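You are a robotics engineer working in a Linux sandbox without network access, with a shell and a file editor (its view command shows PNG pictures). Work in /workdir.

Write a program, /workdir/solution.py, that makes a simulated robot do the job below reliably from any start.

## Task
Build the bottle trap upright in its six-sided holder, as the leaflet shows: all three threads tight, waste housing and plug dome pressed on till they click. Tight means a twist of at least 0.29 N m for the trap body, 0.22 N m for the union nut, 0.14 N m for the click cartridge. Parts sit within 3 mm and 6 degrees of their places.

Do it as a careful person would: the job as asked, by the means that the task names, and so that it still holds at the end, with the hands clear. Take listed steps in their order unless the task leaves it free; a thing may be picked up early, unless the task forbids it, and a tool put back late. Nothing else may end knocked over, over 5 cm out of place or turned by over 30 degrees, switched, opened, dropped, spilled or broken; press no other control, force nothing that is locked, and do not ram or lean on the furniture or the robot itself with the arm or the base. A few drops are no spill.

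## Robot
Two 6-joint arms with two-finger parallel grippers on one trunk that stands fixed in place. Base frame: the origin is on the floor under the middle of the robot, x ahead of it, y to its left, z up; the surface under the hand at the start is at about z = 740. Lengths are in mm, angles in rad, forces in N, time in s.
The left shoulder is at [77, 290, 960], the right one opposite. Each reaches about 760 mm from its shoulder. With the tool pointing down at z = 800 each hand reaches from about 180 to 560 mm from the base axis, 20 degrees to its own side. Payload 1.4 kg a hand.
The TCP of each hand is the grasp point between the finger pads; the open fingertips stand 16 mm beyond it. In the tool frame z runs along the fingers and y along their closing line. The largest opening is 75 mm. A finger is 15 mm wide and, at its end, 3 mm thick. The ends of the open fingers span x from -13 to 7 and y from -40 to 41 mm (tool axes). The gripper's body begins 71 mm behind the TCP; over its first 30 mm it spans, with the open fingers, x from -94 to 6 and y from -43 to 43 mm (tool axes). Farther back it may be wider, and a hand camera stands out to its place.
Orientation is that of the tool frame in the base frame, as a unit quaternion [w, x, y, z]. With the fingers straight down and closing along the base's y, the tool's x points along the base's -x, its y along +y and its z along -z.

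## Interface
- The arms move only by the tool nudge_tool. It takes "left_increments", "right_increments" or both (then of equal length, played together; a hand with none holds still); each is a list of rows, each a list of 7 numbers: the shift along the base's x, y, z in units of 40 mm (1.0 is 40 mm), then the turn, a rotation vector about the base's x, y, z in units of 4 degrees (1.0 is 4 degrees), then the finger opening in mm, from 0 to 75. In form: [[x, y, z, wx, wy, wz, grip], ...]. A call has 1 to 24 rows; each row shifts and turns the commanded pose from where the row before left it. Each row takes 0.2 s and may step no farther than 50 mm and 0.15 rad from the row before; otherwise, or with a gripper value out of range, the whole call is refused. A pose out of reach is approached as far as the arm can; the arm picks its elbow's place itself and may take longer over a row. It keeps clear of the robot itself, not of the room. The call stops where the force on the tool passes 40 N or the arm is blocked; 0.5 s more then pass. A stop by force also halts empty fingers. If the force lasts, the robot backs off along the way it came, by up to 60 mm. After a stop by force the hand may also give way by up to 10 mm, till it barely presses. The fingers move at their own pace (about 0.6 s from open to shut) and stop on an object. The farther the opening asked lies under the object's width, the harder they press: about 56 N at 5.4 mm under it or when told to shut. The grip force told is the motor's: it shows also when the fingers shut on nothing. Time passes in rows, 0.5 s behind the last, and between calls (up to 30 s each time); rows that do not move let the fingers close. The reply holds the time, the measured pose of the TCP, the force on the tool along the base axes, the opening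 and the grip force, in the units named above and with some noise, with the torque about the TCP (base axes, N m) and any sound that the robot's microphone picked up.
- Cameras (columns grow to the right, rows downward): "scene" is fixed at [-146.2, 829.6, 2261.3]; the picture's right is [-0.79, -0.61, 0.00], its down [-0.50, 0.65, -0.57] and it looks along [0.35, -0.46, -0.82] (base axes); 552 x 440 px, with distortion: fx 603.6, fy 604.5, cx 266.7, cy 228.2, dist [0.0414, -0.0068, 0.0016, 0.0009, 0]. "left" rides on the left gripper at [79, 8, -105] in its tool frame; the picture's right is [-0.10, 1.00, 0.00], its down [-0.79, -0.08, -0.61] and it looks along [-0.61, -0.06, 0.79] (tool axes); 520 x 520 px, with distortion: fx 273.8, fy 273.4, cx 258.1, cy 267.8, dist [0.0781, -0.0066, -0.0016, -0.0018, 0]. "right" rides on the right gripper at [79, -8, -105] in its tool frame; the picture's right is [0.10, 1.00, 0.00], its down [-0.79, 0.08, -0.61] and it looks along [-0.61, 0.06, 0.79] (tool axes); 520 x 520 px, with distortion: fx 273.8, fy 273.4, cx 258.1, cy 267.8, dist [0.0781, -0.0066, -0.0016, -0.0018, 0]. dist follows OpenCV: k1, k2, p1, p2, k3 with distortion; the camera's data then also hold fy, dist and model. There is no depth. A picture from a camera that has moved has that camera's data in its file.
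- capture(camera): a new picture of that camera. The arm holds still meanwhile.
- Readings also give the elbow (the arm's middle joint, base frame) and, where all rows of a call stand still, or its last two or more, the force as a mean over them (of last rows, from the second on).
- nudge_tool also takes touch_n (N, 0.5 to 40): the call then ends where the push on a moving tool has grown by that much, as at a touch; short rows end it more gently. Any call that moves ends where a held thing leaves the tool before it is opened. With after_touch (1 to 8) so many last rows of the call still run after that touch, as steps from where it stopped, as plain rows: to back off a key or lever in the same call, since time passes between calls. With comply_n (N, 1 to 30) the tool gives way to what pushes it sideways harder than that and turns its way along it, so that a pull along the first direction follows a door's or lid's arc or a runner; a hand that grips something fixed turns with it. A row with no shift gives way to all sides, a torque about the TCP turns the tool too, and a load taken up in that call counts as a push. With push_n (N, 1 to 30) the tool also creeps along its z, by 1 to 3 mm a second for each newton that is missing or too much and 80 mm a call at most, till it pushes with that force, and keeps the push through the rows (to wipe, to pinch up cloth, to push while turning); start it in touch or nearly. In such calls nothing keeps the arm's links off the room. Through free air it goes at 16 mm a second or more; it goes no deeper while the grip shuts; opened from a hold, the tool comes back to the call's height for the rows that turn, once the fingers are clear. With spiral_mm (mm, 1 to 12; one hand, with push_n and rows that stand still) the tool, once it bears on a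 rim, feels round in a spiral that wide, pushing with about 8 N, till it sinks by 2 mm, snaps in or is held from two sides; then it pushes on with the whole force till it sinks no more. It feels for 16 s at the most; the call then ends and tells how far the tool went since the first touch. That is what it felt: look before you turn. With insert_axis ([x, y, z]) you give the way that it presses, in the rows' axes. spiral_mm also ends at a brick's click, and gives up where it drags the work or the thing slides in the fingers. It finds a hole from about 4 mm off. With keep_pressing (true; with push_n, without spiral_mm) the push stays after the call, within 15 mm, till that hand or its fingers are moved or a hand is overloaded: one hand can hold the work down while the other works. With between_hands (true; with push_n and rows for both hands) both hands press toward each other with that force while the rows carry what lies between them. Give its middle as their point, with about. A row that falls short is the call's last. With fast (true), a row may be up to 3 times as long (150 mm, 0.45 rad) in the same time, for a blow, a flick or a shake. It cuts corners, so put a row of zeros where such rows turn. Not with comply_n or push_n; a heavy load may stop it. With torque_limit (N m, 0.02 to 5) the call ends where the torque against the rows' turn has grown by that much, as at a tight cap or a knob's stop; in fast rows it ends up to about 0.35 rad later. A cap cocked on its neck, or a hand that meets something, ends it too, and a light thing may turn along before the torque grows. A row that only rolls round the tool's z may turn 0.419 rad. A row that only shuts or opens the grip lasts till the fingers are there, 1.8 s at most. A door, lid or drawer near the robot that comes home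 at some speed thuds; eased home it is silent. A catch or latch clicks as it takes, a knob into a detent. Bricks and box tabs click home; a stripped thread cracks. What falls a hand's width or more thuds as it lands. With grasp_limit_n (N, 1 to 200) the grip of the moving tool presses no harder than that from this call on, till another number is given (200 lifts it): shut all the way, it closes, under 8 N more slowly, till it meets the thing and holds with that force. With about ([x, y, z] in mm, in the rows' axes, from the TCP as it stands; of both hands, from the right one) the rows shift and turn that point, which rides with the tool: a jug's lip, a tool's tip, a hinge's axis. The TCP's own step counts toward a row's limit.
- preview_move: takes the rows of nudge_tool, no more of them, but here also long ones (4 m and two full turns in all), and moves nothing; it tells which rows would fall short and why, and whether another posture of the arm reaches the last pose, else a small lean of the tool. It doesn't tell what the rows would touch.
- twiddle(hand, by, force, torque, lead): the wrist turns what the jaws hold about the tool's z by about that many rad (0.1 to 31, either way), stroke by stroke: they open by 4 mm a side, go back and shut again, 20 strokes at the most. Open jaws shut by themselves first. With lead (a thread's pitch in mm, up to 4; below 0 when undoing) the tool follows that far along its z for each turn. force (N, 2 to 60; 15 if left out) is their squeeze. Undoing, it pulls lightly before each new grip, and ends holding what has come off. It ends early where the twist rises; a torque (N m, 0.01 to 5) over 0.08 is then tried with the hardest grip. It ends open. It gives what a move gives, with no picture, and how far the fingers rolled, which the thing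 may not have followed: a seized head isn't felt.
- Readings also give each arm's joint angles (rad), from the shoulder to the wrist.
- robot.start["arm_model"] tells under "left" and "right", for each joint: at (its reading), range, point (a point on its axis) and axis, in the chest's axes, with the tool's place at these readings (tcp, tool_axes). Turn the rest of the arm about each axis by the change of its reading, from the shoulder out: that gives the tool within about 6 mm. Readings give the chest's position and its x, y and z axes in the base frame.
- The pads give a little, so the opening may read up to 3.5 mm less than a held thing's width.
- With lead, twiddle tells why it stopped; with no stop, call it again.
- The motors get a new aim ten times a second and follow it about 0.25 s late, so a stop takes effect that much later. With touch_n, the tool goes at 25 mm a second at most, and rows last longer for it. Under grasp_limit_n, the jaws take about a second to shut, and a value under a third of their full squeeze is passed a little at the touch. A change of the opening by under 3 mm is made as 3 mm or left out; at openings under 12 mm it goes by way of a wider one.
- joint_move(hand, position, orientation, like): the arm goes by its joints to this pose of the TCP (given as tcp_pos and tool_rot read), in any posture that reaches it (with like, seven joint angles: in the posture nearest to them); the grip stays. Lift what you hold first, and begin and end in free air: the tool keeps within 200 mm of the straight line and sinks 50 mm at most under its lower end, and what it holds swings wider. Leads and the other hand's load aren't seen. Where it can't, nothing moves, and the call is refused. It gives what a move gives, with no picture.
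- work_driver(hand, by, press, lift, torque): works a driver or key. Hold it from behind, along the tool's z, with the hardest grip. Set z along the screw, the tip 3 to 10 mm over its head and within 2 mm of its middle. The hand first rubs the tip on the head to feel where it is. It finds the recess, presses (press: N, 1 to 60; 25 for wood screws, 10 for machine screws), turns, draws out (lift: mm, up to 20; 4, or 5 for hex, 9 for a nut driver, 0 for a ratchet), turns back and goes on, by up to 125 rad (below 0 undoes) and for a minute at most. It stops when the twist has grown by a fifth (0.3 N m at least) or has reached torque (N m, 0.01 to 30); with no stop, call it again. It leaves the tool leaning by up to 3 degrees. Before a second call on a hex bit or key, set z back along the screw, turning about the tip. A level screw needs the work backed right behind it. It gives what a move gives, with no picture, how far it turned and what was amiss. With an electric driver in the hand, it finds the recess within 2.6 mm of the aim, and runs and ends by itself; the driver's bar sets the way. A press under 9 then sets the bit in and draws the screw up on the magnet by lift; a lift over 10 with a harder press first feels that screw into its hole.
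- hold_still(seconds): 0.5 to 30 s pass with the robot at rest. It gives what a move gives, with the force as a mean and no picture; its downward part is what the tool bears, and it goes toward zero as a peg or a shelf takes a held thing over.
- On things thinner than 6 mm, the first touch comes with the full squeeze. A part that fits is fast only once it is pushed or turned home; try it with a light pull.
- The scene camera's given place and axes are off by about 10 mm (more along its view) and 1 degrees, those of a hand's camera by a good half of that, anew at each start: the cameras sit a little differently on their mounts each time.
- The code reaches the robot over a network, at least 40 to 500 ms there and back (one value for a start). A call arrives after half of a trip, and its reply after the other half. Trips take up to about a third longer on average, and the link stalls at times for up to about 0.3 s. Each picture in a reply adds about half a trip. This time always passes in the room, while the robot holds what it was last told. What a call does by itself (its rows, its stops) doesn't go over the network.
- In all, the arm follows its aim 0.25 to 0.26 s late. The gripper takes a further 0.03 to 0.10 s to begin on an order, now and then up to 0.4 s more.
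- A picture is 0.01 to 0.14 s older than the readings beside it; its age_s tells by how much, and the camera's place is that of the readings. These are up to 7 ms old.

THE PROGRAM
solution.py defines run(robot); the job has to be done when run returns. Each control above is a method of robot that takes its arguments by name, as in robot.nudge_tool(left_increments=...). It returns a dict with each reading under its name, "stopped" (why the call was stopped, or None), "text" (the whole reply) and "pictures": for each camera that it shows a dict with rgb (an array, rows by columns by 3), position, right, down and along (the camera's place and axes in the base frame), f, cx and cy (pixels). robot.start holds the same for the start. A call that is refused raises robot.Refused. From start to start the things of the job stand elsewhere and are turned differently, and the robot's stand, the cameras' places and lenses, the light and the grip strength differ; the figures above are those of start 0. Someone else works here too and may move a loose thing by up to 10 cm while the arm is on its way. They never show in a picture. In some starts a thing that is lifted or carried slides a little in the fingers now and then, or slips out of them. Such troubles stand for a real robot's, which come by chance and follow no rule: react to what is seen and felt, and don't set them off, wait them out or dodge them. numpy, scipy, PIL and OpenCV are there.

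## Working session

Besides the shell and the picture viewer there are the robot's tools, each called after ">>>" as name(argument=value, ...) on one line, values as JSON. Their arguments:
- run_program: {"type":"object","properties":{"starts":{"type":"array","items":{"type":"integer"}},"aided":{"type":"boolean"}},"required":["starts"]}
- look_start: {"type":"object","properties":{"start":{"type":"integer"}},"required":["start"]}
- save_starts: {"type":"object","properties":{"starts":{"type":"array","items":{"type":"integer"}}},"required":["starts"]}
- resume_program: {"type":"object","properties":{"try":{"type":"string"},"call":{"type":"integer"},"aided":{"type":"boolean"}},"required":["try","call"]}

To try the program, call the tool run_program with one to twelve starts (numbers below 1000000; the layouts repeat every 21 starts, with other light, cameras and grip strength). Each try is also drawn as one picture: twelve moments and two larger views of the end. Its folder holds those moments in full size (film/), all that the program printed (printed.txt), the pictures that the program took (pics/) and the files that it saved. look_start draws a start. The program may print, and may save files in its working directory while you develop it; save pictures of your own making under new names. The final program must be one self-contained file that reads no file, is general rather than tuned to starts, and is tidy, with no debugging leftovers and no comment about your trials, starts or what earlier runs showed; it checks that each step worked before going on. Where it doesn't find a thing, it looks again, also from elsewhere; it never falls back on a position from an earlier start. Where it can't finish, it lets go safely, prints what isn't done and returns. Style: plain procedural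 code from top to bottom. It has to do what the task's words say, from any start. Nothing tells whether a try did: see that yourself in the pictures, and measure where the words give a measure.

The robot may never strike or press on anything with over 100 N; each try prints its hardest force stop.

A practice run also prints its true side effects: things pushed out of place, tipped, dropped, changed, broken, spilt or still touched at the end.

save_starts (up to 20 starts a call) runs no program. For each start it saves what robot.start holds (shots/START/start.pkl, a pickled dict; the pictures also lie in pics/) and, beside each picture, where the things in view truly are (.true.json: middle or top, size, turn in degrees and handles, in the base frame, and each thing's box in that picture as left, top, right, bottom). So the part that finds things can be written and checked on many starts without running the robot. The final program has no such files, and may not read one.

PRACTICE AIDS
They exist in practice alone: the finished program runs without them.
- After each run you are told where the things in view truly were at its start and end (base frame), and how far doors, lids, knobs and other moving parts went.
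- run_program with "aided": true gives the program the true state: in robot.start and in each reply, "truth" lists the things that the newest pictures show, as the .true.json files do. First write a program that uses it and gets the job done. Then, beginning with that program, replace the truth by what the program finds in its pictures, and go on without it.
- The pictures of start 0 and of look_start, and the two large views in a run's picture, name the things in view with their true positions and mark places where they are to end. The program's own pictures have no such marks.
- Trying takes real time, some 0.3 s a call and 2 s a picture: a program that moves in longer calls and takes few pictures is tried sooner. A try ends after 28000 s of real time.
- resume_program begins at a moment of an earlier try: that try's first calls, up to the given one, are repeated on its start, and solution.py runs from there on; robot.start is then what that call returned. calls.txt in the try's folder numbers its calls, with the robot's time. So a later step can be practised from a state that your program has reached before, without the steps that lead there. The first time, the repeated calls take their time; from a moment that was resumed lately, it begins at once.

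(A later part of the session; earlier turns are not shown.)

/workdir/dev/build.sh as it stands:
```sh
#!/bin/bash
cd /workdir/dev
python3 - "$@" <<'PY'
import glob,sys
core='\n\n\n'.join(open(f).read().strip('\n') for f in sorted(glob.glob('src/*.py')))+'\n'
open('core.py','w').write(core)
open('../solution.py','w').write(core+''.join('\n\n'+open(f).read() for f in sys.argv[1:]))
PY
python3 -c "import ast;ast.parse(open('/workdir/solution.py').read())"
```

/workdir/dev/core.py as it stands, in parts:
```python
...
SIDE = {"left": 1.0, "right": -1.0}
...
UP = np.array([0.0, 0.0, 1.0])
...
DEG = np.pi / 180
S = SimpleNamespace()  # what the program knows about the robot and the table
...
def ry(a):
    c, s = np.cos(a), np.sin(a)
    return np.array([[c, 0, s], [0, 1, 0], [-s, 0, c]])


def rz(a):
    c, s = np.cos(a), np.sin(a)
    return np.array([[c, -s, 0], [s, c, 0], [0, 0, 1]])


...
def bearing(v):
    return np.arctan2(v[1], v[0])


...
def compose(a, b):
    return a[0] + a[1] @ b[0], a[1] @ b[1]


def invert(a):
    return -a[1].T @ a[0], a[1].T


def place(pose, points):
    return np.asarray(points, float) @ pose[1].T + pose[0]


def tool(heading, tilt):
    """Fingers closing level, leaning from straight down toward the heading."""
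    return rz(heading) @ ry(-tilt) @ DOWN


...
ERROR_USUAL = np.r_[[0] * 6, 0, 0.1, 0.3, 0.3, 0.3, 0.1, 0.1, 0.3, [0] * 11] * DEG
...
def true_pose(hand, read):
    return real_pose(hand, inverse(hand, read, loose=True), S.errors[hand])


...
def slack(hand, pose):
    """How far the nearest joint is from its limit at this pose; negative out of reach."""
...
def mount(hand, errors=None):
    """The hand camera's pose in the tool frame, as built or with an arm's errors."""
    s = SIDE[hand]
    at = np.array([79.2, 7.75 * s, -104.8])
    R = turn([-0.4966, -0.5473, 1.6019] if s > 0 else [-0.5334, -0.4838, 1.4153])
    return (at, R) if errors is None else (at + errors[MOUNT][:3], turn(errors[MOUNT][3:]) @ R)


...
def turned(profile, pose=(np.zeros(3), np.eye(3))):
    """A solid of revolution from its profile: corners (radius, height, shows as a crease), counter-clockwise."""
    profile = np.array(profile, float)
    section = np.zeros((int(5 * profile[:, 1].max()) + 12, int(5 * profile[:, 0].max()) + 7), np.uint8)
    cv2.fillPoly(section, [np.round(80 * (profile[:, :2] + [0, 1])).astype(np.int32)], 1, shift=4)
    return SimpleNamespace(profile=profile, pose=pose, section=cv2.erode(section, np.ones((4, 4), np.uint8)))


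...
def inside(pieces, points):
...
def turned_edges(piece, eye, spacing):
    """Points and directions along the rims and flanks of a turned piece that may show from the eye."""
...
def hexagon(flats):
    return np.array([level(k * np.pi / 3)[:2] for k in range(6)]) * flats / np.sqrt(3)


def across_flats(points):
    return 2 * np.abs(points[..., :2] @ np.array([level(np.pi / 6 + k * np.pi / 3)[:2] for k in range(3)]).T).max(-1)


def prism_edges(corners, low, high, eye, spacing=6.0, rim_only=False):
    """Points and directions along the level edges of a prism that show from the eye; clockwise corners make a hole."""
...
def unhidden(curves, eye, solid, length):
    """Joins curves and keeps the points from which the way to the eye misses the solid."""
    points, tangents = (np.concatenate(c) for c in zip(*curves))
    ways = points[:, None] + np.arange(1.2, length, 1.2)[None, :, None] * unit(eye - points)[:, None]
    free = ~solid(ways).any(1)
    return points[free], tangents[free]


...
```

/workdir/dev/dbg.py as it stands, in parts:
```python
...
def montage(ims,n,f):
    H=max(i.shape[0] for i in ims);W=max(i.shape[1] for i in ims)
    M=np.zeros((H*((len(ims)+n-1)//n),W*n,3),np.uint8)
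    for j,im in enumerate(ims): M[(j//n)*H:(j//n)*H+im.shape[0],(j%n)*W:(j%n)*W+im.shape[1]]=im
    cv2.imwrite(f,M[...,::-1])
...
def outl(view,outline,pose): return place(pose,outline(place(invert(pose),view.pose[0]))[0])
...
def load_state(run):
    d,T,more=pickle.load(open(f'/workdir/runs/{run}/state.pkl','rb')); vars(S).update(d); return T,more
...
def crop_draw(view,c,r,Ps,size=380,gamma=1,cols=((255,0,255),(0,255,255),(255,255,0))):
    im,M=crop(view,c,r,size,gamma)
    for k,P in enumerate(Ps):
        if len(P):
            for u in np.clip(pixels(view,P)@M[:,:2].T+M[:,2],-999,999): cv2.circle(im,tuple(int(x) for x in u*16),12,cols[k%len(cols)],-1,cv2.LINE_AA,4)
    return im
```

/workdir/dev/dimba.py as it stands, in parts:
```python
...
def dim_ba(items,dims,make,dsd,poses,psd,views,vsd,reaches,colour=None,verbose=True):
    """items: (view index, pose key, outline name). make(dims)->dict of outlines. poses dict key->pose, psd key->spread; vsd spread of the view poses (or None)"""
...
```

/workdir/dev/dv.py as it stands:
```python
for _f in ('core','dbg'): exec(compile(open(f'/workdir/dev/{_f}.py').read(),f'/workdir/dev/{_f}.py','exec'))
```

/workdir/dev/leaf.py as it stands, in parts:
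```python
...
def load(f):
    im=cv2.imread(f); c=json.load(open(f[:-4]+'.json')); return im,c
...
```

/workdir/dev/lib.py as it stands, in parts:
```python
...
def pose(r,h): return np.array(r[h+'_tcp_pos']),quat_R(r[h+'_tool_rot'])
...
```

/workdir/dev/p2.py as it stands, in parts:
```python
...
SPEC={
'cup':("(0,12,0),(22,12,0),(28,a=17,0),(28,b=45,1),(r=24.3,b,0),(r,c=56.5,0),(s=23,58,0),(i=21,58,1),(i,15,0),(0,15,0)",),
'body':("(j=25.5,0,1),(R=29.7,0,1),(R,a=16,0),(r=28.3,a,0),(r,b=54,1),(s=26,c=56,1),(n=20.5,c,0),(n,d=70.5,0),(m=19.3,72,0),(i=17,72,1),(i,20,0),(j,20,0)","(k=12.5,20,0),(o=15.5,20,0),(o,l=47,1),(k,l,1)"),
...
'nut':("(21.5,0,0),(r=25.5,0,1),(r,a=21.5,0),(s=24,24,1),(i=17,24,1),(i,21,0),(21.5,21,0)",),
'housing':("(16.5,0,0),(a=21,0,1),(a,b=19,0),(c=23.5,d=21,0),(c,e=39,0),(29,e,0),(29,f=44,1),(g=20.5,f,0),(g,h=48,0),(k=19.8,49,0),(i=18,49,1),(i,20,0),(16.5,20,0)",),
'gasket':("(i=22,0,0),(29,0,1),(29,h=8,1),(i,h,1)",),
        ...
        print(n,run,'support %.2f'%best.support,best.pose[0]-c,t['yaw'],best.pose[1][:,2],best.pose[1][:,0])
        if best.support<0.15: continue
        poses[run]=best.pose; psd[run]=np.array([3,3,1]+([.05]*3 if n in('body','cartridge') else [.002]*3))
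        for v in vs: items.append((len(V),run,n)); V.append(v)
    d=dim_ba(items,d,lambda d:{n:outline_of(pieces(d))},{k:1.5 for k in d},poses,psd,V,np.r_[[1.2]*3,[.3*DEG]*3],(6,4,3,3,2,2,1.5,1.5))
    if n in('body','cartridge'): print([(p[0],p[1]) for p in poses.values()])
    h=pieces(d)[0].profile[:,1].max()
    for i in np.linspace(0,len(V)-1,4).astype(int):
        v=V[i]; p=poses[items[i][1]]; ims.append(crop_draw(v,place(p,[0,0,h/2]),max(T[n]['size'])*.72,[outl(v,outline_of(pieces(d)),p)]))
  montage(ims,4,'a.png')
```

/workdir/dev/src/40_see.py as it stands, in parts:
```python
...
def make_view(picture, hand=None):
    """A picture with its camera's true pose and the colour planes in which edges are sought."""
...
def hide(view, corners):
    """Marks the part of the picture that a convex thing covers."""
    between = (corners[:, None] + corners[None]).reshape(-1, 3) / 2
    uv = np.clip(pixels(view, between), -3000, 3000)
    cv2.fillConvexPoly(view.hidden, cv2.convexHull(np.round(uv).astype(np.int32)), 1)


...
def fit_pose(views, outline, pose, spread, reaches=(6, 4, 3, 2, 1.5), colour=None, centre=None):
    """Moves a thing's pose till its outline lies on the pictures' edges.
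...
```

View /workdir/dev/a.png

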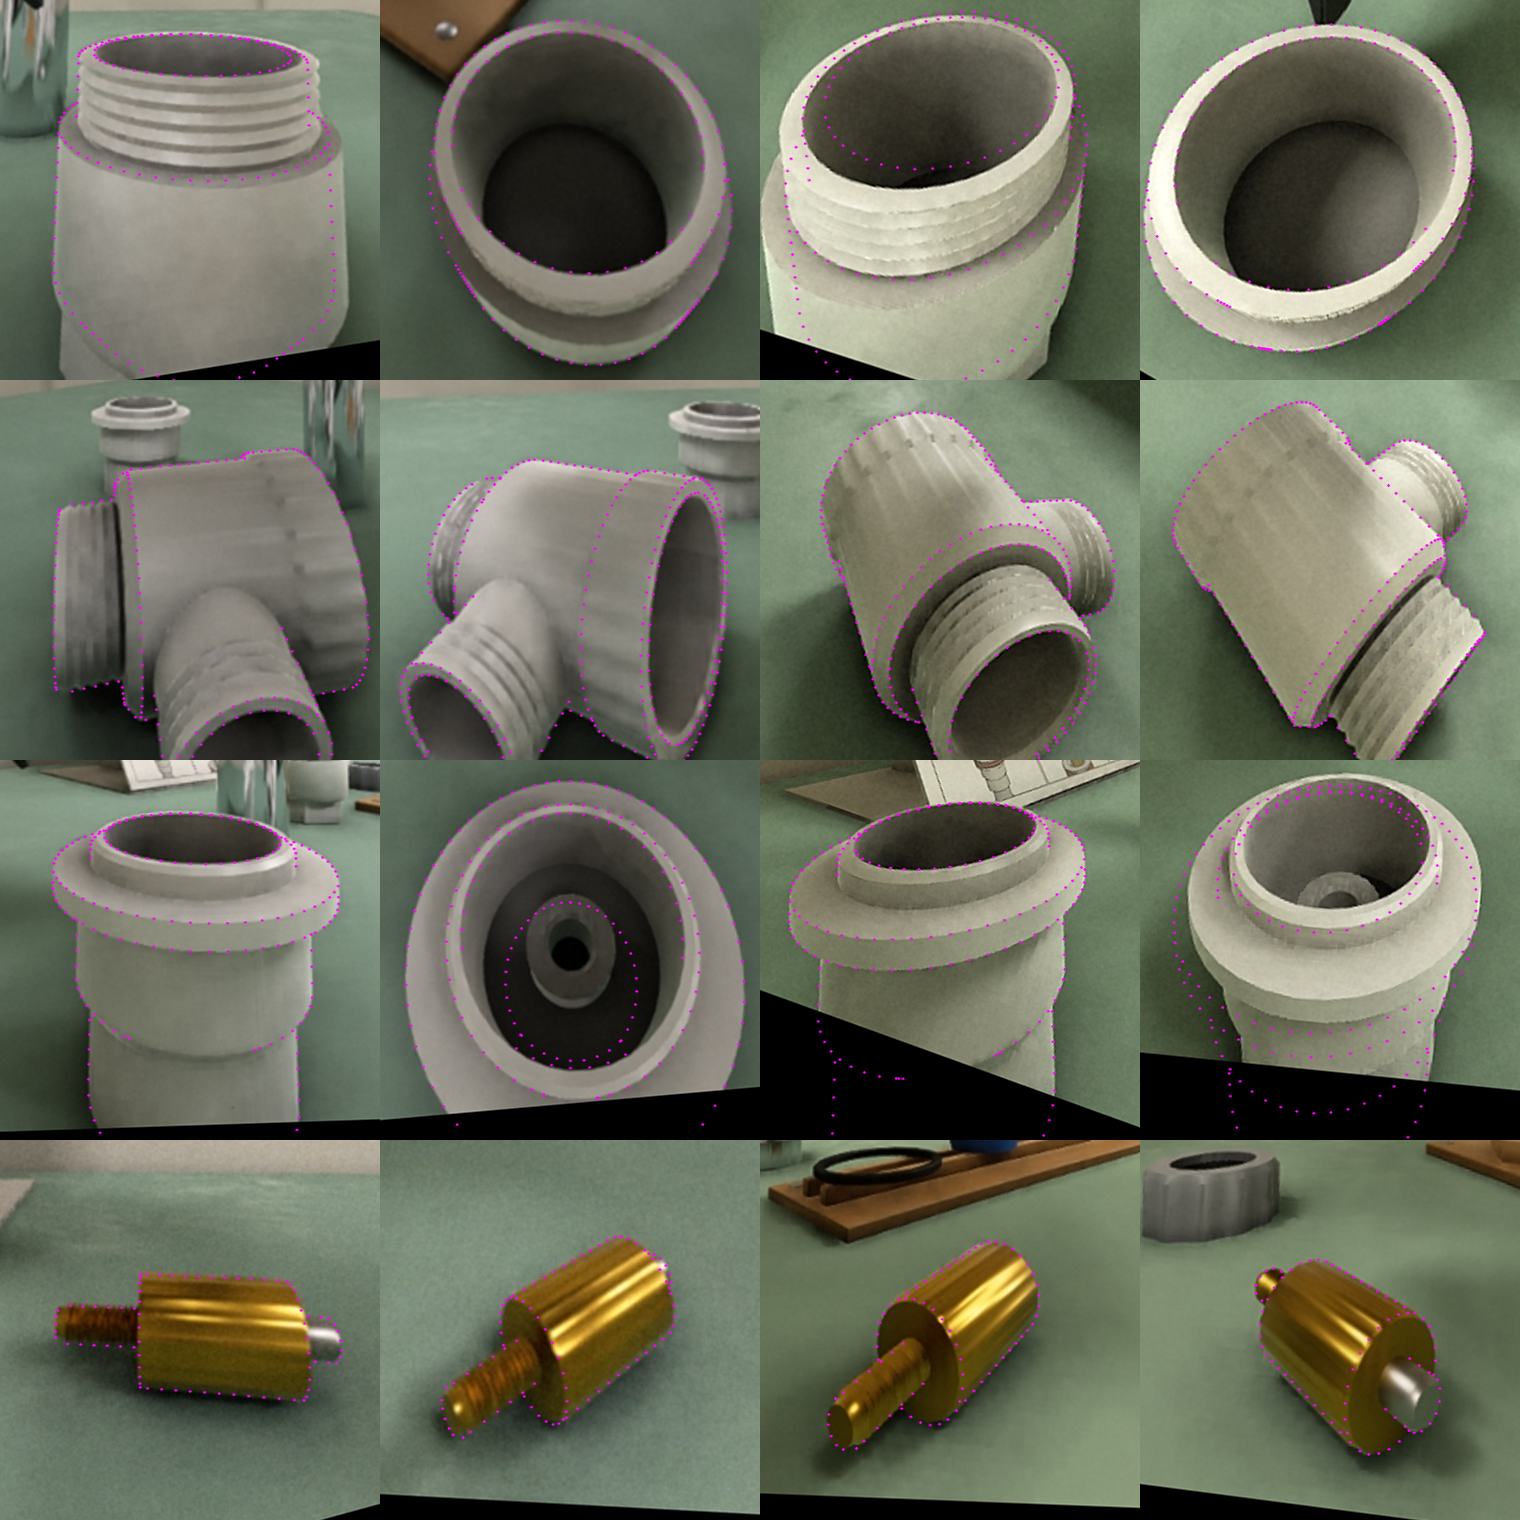

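```bash
cd /workdir/dev; export OMP_NUM_THREADS=1
python3 - <<'E'
s=open('p2.py').read()
s=s.replace("        for v in vs: items.append((len(V),run,n)); V.append(v)","""        offs=[]
        for v in vs:
            f=max((fit_pose([v],O,(best.pose[0]+o,best.pose[1]),[6,6,6,.01,.01,.01],(10,7,5,3,2)) for o in [np.zeros(3)]+list(4*np.eye(3))+list(-4*np.eye(3))),key=lambda f:f.support)
            if f.support<0.3 or f.count<30: continue
            offs.append(np.r_[f.pose[0]-best.pose[0],f.support].round(1).tolist())
            v.pose=compose(best.pose,compose(invert(f.pose),v.pose)); items.append((len(V),run,n)); V.append(v)
        print('   ',offs)""").replace("(6,4,3,3,2,2,1.5,1.5)","(4,3,3,2,2,1.5,1.5,1.5)").replace("if best.support<0.15","if best.support<0.12")
s=s.replace('"(0,12,0),(22,12,0),(28,a=17,0),(28,b=45,1),(r=24.3,b,0),(r,c=56.5,0),(s=23,58,0)','"(0,12,0),(22,12,0),(28,a=18,0),(28,b=44,1),(r=24.4,b,0),(r,c=56.5,0),(s=23,58,0)').replace("(i,20,0),(16.5,20,0)","(i,20,0),(0,20,0),(0,19,0),(16.5,19,0)")
open('p2.py','w').write(s)
E
python3 p2.py cup housing nut strainer; cp a.png b.png;  python3 p2.py body cartridge | grep res; python3 p2.py dome tube washer seal gasket;  python3 - <<'E'
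import cv2
for f in 'ab':
    a=cv2.imread(f'/workdir/dev/{f}.png'); cv2.imwrite(f'/workdir/dev/{f}.png',cv2.resize(a,None,fx=.85,fy=.85,interpolation=cv2.INTER_AREA))
E
```

```text
cup 007_start4 support 0.32 [  1.03   1.59 -31.41] -92.0 [0. 0. 1.] [ 1.  0. -0.]
    [[0.2, -2.9, 0.9, 0.7], [-0.4, 0.7, 1.5, 0.7], [-0.6, -0.1, 2.0, 0.6], [-0.3, -2.0, 2.3, 0.7], [-0.2, 0.4, 2.9, 0.8], [-0.6, 0.0, 0.7, 0.7], [-0.8, -0.0, 1.0, 0.6]]
cup 007_start8 support 0.32 [ -2.23   1.43 -31.67] 176.0 [0. 0. 1.] [ 1. -0. -0.]
    [[-0.6, 0.7, 0.4, 0.8], [-2.0, -2.3, 0.8, 0.7], [-0.9, -0.6, 1.7, 0.6], [-0.1, -0.2, 2.7, 0.7], [-0.1, 0.4, 1.9, 0.7], [-1.4, -0.8, 1.4, 0.7], [-0.5, -0.5, 1.9, 0.8]]
res 0.172 {'a': 18.87, 'b': 44.08, 'r': 24.44, 'c': 57.46, 's': 23.49, 'i': 21.26}
housing 007_start4 support 0.29 [  1.48  -0.74 -25.61] -172.0 [ 0. -0.  1.] [ 1.  0. -0.]
    [[-1.5, 2.3, 0.4, 0.5], [0.0, -0.7, 0.3, 0.4], [-0.7, 0.5, 4.8, 0.4], [-0.6, 0.1, 0.7, 0.5]]
housing 007_start8 support 0.28 [ -4.03   2.17 -29.16] 34.0 [0. 0. 1.] [ 1. -0. -0.]
    [[-0.9, 0.9, 0.3, 0.5], [-1.3, -2.0, 0.7, 0.5], [-1.1, -1.7, 0.5, 0.5], [1.3, -3.7, 3.2, 0.4]]
res 0.147 {'a': 21.09, 'b': 19.36, 'c': 24.08, 'd': 22.07, 'e': 40.01, 'f': 44.05, 'g': 21.57, 'h': 46.98, 'k': 18.74, 'i': 18.69}
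nut 007_start4 support 0.35 [  0.7   -0.28 -12.58] 21.0 [ 0. -0.  1.] [ 1.  0. -0.]
    [[-0.5, 1.1, -0.9, 0.5], [0.4, 0.4, -0.2, 0.6], [0.2, 0.3, -0.2, 0.5], [0.1, -1.3, 0.2, 0.5]]
nut 007_start8 support 0.31 [ -0.27  -0.88 -11.51] 150.0 [0. 0. 1.] [ 1. -0. -0.]
    [[-1.4, -0.2, 0.8, 0.5], [1.1, -1.8, 0.3, 0.5], [-0.2, 0.0, 0.0, 0.5], [0.2, 0.6, -0.5, 0.4]]
res 0.241 {'r': 26.11, 'a': 20.9, 's': 24.06, 'i': 16.7}
strainer 007_start4 support 0.28 [  0.81   0.39 -10.21] -11.0 [ 0. -0.  1.] [ 1.  0. -0.]
    [[1.3, -0.8, -0.3, 0.5], [2.3, 2.7, 0.6, 0.6], [-0.5, -1.4, -0.3, 0.5], [0.4, 0.8, -0.6, 0.5]]
strainer 007_start8 support 0.33 [  2.36   0.55 -10.83] 128.0 [-0.  0.  1.] [1. 0. 0.]
    [[0.1, 1.7, -0.4, 0.5], [0.2, 1.7, 0.6, 0.5], [-0.0, -0.3, -0.3, 0.5], [0.1, 0.3, -0.7, 0.5]]
res 0.233 {'a': 17.84, 'b': 18.03, 'c': 29.25, 'd': 20.23, 'e': 17.99, 'f': 15.6, 'g': 18.03}
res 0.192 {'j': 26.14, 'R': 29.72, 'a': 14.04, 'r': 28.12, 'b': 53.01, 's': 24.99, 'c': 56.01, 'n': 20.49, 'd': 69.78, 'm': 19.54, 'i': 17.66, 'k': 13.15, 'o': 15.77, 'l': 47.07, 'z': 34.88}
res 0.391 {'s': 3.75, 'a': 18.13, 'r': 10.87, 'b': 49.87, 'p': 4.13}
dome 007_start4 support 0.28 [ 2.13 -0.6  -9.93] -59.0 [0. 0. 1.] [ 1. -0. -0.]
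    [[-0.8, -1.2, 1.0, 0.6], [-1.4, 1.5, 1.5, 0.6], [-1.4, -0.6, 1.8, 0.7], [0.6, 4.7, 4.2, 0.8]]
dome 007_start8 support 0.37 [ 4.36 -2.3  -8.43] 71.0 [0. 0. 1.] [ 1. -0. -0.]
    [[1.6, 0.9, 1.9, 0.7]]
res 0.179 {'s': 15.0, 'a': 6.48, 'b': 13.6, 'c': 17.91, 'd': 20.8}
tube 007_start4 support 0.39 [  1.16  -0.26 -51.61] 80.0 [0. 0. 1.] [ 1. -0. -0.]
    [[0.1, 1.6, 0.1, 0.7], [-0.2, -1.1, -0.1, 0.6], [-0.2, -0.1, 1.2, 0.6], [4.5, 3.3, -1.5, 0.5]]
tube 007_start8 support 0.46 [ -2.58   1.16 -53.45] 149.0 [0. 0. 1.] [ 1. -0. -0.]
    [[-0.2, -1.2, -0.3, 0.6], [-0.6, 0.3, -0.0, 0.7], [0.2, 0.4, -0.9, 0.7], [-0.5, 1.0, 1.5, 0.7]]
res 0.241 {'i': 14.06, 'a': 99.22}
washer 007_start4 support 0.48 [ 1.37 -0.73 -2.43] -90.0 [0. 0. 1.] [ 1. -0. -0.]
    [[-0.1, 1.3, -0.7, 0.7], [-1.2, 1.4, -0.7, 0.7], [0.2, 0.2, -0.3, 0.7], [0.1, -0.2, -0.1, 0.6]]
washer 007_start8 support 0.53 [ 2.86 -0.38 -3.62] -90.0 [0. 0. 1.] [ 1. -0. -0.]
    [[-0.0, 0.0, -0.1, 0.8], [0.7, 1.4, -0.0, 0.8], [-0.2, 0.5, -0.2, 0.8], [0.1, -0.4, -0.1, 0.9]]
res 0.159 {'j': 17.48, 'a': 19.12, 'r': 20.51, 'i': 16.41}
seal 007_start4 support 0.43 [ 2.82  1.09 -1.57] -90.0 [0. 0. 1.] [ 1. -0. -0.]
    [[-1.3, 0.3, 0.2, 0.8], [-3.8, -0.8, -0.3, 0.8], [0.0, -0.1, 0.1, 0.8], [-2.2, -0.8, -0.9, 1.0]]
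seal 007_start8 support 0.45 [ 2.92  0.52 -2.07] -90.0 [0. 0. 1.] [ 1. -0. -0.]
    [[0.2, -0.3, -0.2, 0.8], [-0.6, -1.8, -0.7, 0.8], [-0.1, 0.0, 0.1, 0.8], [-1.5, -0.3, -0.1, 0.9]]
res 0.133 {'i': 25.35, 'r': 29.97, 'a': 29.01, 'b': 26.01}
gasket 007_start4 support 0.36 [ 0.65 -0.72 -3.61] -114.0 [0. 0. 1.] [ 1. -0. -0.]
    [[0.9, -0.5, -0.1, 0.5], [-0.2, -0.1, -0.2, 0.7], [-0.3, 1.8, 0.6, 0.7], [-0.1, 1.0, 0.1, 0.5]]
gasket 007_start8 support 0.42 [ 0.83  1.25 -5.95] 111.0 [0. 0. 1.] [ 1. -0. -0.]
    [[-0.3, -0.7, -0.9, 0.6], [-0.1, 0.3, -0.5, 0.7], [0.1, 0.4, -0.2, 0.7], [0.1, -0.2, -0.1, 0.7]]
res 0.224 {'i': 22.07, 'h': 6.13}
```

View /workdir/dev/b.png

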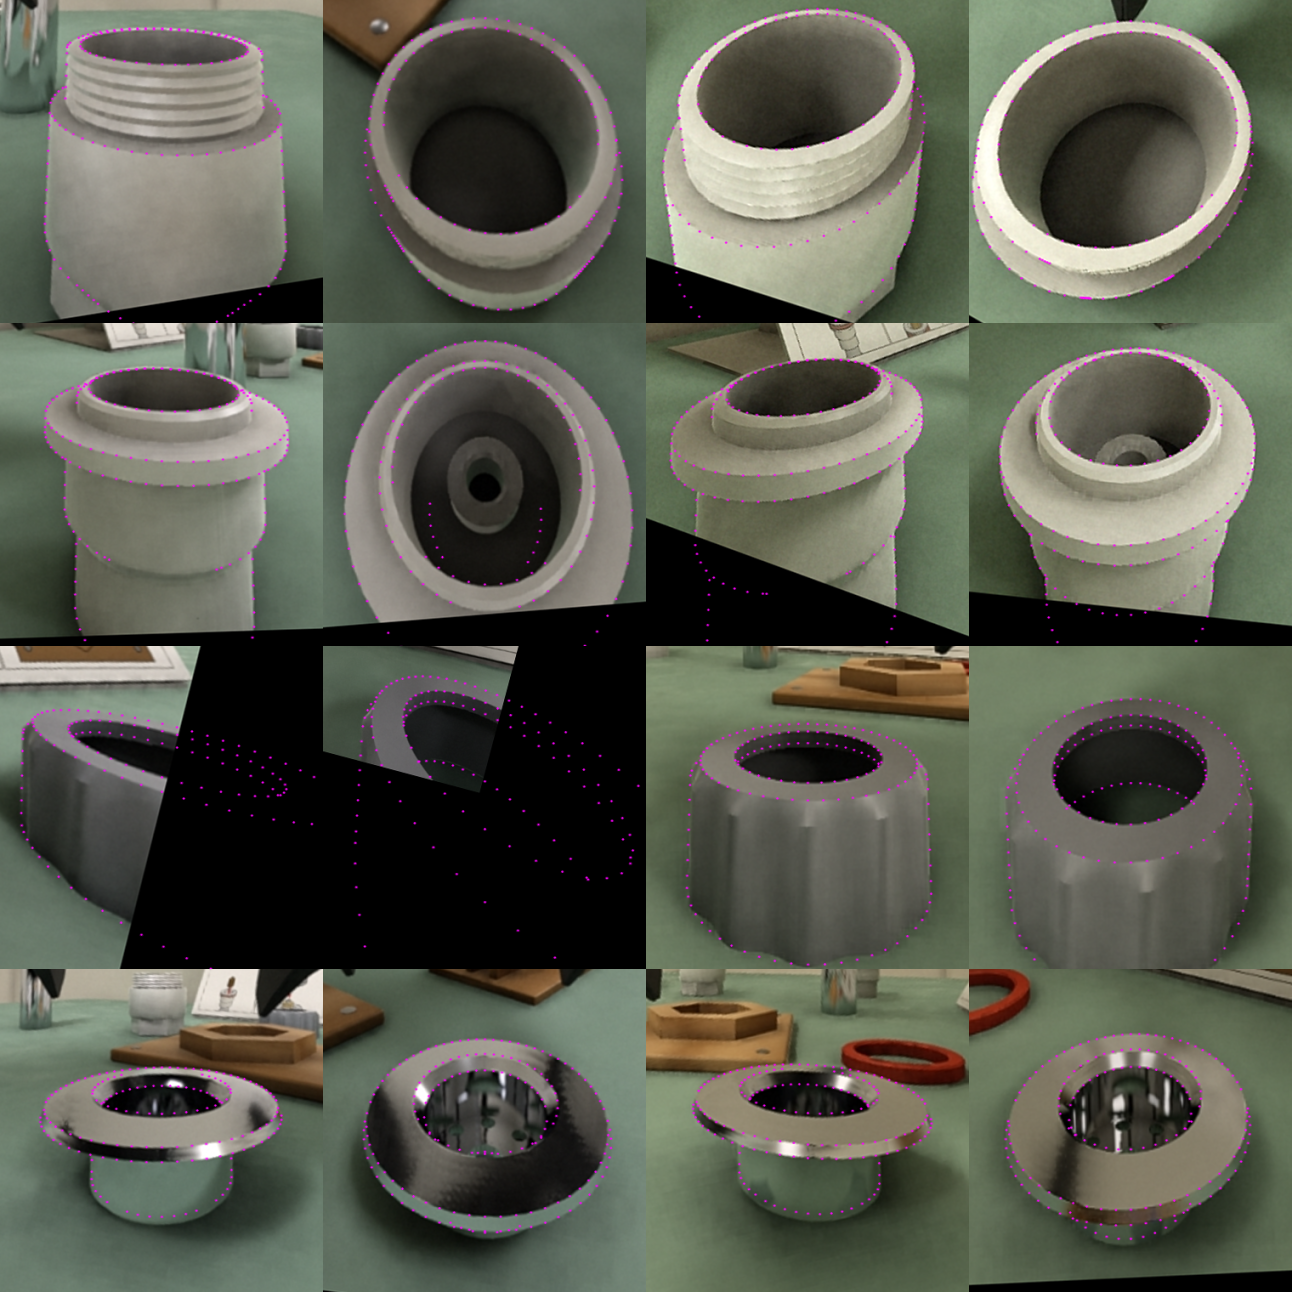

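View /workdir/dev/a.png

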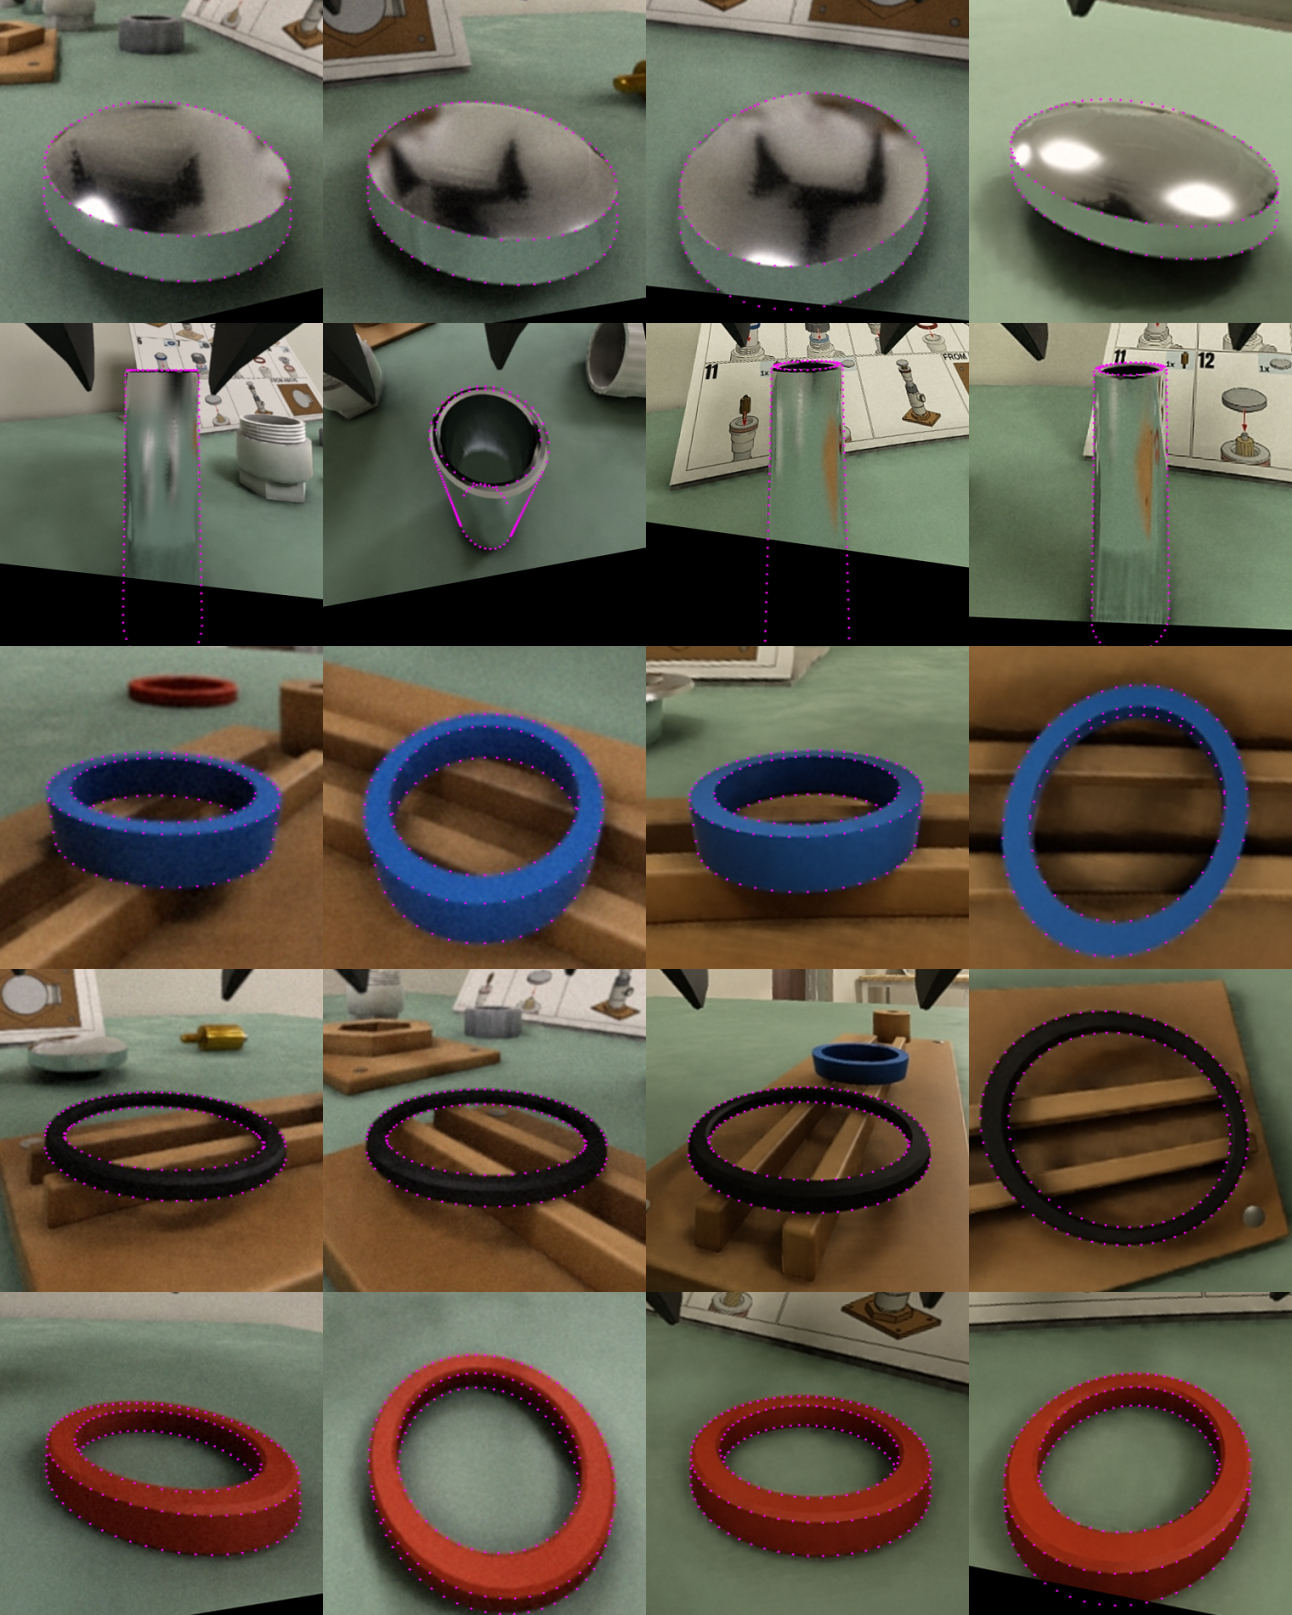

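```bash
cd /workdir/dev; export OMP_NUM_THREADS=1
cat > src/46_parts.py <<'E'
# ---------------------------------------------------------------- the parts, in the leaflet's order

def part(profile, grips, seat, squeeze):
    """grips: (width, height that the fingertips go down to); seat: its height in the finished trap; squeeze in N."""
    return SimpleNamespace(pieces=[turned(profile)], grips=grips, seat=seat, squeeze=squeeze,
                           height=max(corner[1] for corner in profile), radius=max(corner[0] for corner in profile))


PARTS = {
    "cup": part([(0, 0, 0), (22, 0, 0), (22, 14, 0), (28, 19, 0), (28, 44, 1), (24.45, 44, 0), (24.45, 57.3, 0), (23.5, 58, 0),
                 (21.25, 58, 1), (21.25, 15, 0), (0, 15, 0)], [(56, 24)], 6, 30),
    "seal": part([(25.35, 1, 0), (26.1, 0, 0), (29, 0, 0), (30, 1, 0), (30, 3, 0), (29, 4, 0), (26.1, 4, 0), (25.35, 3, 0)],
                 [(60, -4.5)], 50, 4),
    "body": part([(26.1, 0, 1), (29.7, 0, 1), (29.7, 14, 0), (28.1, 14, 0), (28.1, 53, 1), (25, 56, 1), (20.5, 56, 0), (20.5, 70, 0),
                  (19.5, 72, 0), (17.65, 72, 1), (17.65, 20, 0), (26.1, 20, 0)], [(41, 58), (60, 9)], 53.5, 40),
    "tube": part([(14, 0, 0), (15.4, 0, 0), (16, 0.8, 0), (16, 99.2, 0), (15.4, 100, 0), (14, 100, 1)], [(32, 74)], 80, 30),
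    "washer": part([(17.5, 0, 1), (19.1, 0, 1), (20.5, 8, 1), (16.4, 8, 1)], [(41, -2)], 125.5, 6),
    "nut": part([(21.5, 0, 0), (25.8, 0, 1), (25.8, 21, 0), (24, 24, 1), (16.7, 24, 1), (16.7, 21, 0), (21.5, 21, 0)], [(52, 5)], 113, 30),
    "housing": part([(16.5, 0, 0), (21.1, 0, 1), (21.1, 19.3, 0), (24.1, 22, 0), (24.1, 40, 0), (29, 40, 0), (29, 44, 1), (21.5, 44, 0),
                     (21.5, 47.6, 0), (20.3, 49, 0), (18.65, 49, 1), (18.65, 20, 0), (0, 20, 0), (0, 19, 0), (16.5, 19, 0)], [(58, 33)], 162, 30),
    "gasket": part([(22, 0, 0), (29, 0, 1), (29, 7, 0), (28, 8, 0), (22.8, 8, 0), (22, 7.2, 0)], [(58, 1.5)], 206, 6),
    "strainer": part([(4.5, 0, 0), (16.3, 0, 0), (17.85, 1.5, 0), (17.85, 18, 0), (30, 18, 0), (29.25, 20.2, 1), (18, 22, 1),
                      (15.6, 18, 1), (15.6, 2, 0), (4.5, 2, 0)], [(60, 11)], 196, 25),
    "cartridge": part([(0, 0, 0), (3, 0, 0), (3.75, 1, 0), (3.75, 18, 0), (10.9, 18, 1), (10.9, 50, 1), (4.1, 50, 0), (4.1, 57.3, 0),
                       (3.3, 58, 0), (0, 58, 0)], [(22, 40), (22, 30)], 180, 30),
    "dome": part([(0, 0, 0), (15, 0, 0), (15, 6.5, 0), (29, 6.5, 0), (29, 13.6, 1), (22, 17.9, 0), (12, 20.8, 0), (0, 22, 0)],
                 [(58, 2.5)], 230, 25),
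}
PARTS["body"].pieces.append(turned([(13.15, 20, 0), (15.8, 20, 0), (15.8, 47, 1), (13.15, 47, 1)], (np.array([0, 0, 35.0]), ry(np.pi / 2))))
CUP_FOOT = 45.0, 14.0  # across flats, height


def foot_edges(eye):
    """The edges of the cup's six-sided foot that face the eye."""
    corners = hexagon(CUP_FOOT[0])
    points, tangents = prism_edges(corners, 0, CUP_FOOT[1], eye, 3, rim_only=True)
    heights = np.arange(1.0, CUP_FOOT[1], 1.5)
    upright = np.array([[*corner, z] for corner in corners for z in heights])
    low = points[:, 2] < 1
    return np.vstack([points[low], upright]), np.vstack([tangents[low], np.tile(UP, (len(upright), 1))])


def part_outline(name, screens=(), spacing=3.0):
    """A part's outline, less what it and the screening pieces hide."""
    pieces = PARTS[name].pieces

    def solid(points):
        found = inside([*pieces, *screens], points)
        if name == "cup":
            found |= (across_flats(points) < CUP_FOOT[0] - 0.6) & (np.abs(points[..., 2] - CUP_FOOT[1] / 2) < CUP_FOOT[1] / 2 - 0.2)
        return found

    def outline(eye):
        curves = [turned_edges(piece, eye, spacing) for piece in pieces]
        if name == "cup":
            above = curves[0][0][:, 2] > CUP_FOOT[1] + 0.5
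            curves = [(curves[0][0][above], curves[0][1][above]), foot_edges(eye)]
        return unhidden(curves, eye, solid, 80)
    return outline
E
./build.sh
cat > p3.py <<'E'
exec(open('dv.py').read()); exec(open('dimba.py').read())
V=[];items=[];poses={};psd={}
for run in ('007_start4','007_start8'):
    T,more=load_state(run); t=T['cup']
    c=np.array(t['centre'])+S.fixed['holder'][0]-[520,100 if '4' in run[-1] else -100,740]; P=(c-[0,0,30],rz(t['yaw']*DEG)); poses[run]=P; psd[run]=np.array([3,3,1,.002,.002,.05]); O=part_outline('cup')
    for l in [l for l in more['log'] if l['name']=='cup']:
        S.gap[l['hand']]=75; v=make_view(l['pic'],l['hand'])
        f=max((fit_pose([v],O,(P[0]+o,P[1]),[6,6,6,.01,.01,.1],(10,7,5,3,2)) for o in [np.zeros(3)]+list(4*np.eye(3))+list(-4*np.eye(3))),key=lambda f:f.support)
        print(bearing(f.pose[1][:,0])/DEG-t['yaw'],f.support)
        v.pose=(v.pose[0]+P[0]-f.pose[0],v.pose[1]); items.append((len(V),run,'cup')); V.append(v)
def make(d):
    def o(eye):
        global CUP_FOOT; CUP_FOOT=(d['f'],14); P,T=part_outline('cup')(eye); P[P[:,2]<.1,2]=d['z']; return P,T
    return {'cup':o}
d=dim_ba(items,{'f':45,'z':0.},make,{},poses,psd,V,np.r_[[1.2]*3,[.3*DEG]*3],(4,3,2,2,1.5))
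ims=[crop_draw(V[i],place(poses[items[i][1]],[0,0,25]),50,[outl(V[i],make(d)['cup'],poses[items[i][1]])]) for i in (0,6,7,12)]
# camera body
fx,log=pickle.load(open('../runs/006_start4/log.pkl','rb')); load_state('007_start4'); S.gap['left']=75
for l in [l for l in log if l['tag']=='mutual']:
    v=make_view(l['pic'],'left'); tl=true_pose('right',l['read']['right']); cam=compose(tl,mount('right'))
    cube=np.array([[x,y,z] for x in(-12,12) for y in(-12,12) for z in(-24,0)]); 
    if len(ims)<8: ims.append(crop_draw(v,cam[0],50,[place(cam,cube),place(compose(tl,mount('right',S.errors['right'])),[[0,0,0]])],gamma=.6))
montage(ims,4,'a.png')
S.errors={h:ERROR_USUAL*1 for h in SIDE}
for r in (440,500,550,610):
  for z in (800,860,920,980):
    row=[]
    for t in (0,15,30,45,60,75,90):
        ok=[a for a in range(-120,121,5) if slack('right',(np.array([60+r,-300,z]),tool(a*DEG,t*DEG)))>0.08]
        row.append('%4d..%-4d%s'%(ok[0],ok[-1],'*' if len(ok)<(ok[-1]-ok[0])/5+1 else ' ') if ok else '     -     ')
    print(r,z,*row)
E
python3 p3.py
```

```text
0.07090208806924636 0.7598853464699828
-0.23820712623367513 0.8367121199769055
0.01079697687404746 0.8132367638713938
-0.005548238908502867 0.9018293232682038
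-0.008031214406130971 0.9033488246158247
-0.008992781830841068 0.8304690772837767
3.9081728814043686 0.5607601219513724
-1.4107074448562003 0.8407249023193865
-355.55472944965356 0.8299793996322538
-0.03663143383909073 0.8811518633609273
-0.014626888608887612 0.8918263714750382
-0.03810429486398448 0.8656994515542373
-1.6742541140562537 0.6998785228060516
0.04507424478106259 0.9119927301599249
res 0.188 {'f': 44.17, 'z': -0.52}
440 800 -115..115   -110..110   -105..105    -95..95     -85..85     -75..75  *      -     
440 860 -115..115   -110..110   -105..105    -95..95     -85..85     -75..75     -60..60  *
440 920 -115..115 * -110..110    -90..90     -85..85     -80..80     -75..75     -60..60  *
440 980      -       -60..60     -75..75     -75..75     -75..75     -70..70     -60..60   
500 800 -115..115 * -110..110   -100..100    -90..90     -85..85     -75..75     -60..60  *
500 860 -115..115 *  -95..95     -90..90     -85..85     -80..80     -75..75     -60..60  *
500 920      -       -55..55     -75..75     -75..75     -75..75     -75..75     -60..60   
500 980      -           -       -55..55     -70..70     -70..70     -70..70     -60..60   
550 800      -           -       -70..70     -75..75     -75..75     -70..70     -65..65  *
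550 860      -           -       -60..60     -70..70     -70..70     -70..70     -65..65   
550 920      -           -       -45..45     -65..65     -70..70     -70..70     -65..65   
550 980      -           -        -5..5      -55..55     -65..65     -70..70     -65..65   
610 800      -           -        -5..5      -50..50     -60..60     -65..65     -65..65   
610 860      -           -           -       -45..45     -60..60     -65..65     -65..65   
610 920      -           -           -       -40..40     -55..55     -65..65     -65..65   
610 980      -           -           -       -20..20     -50..50     -60..60     -65..65   
```

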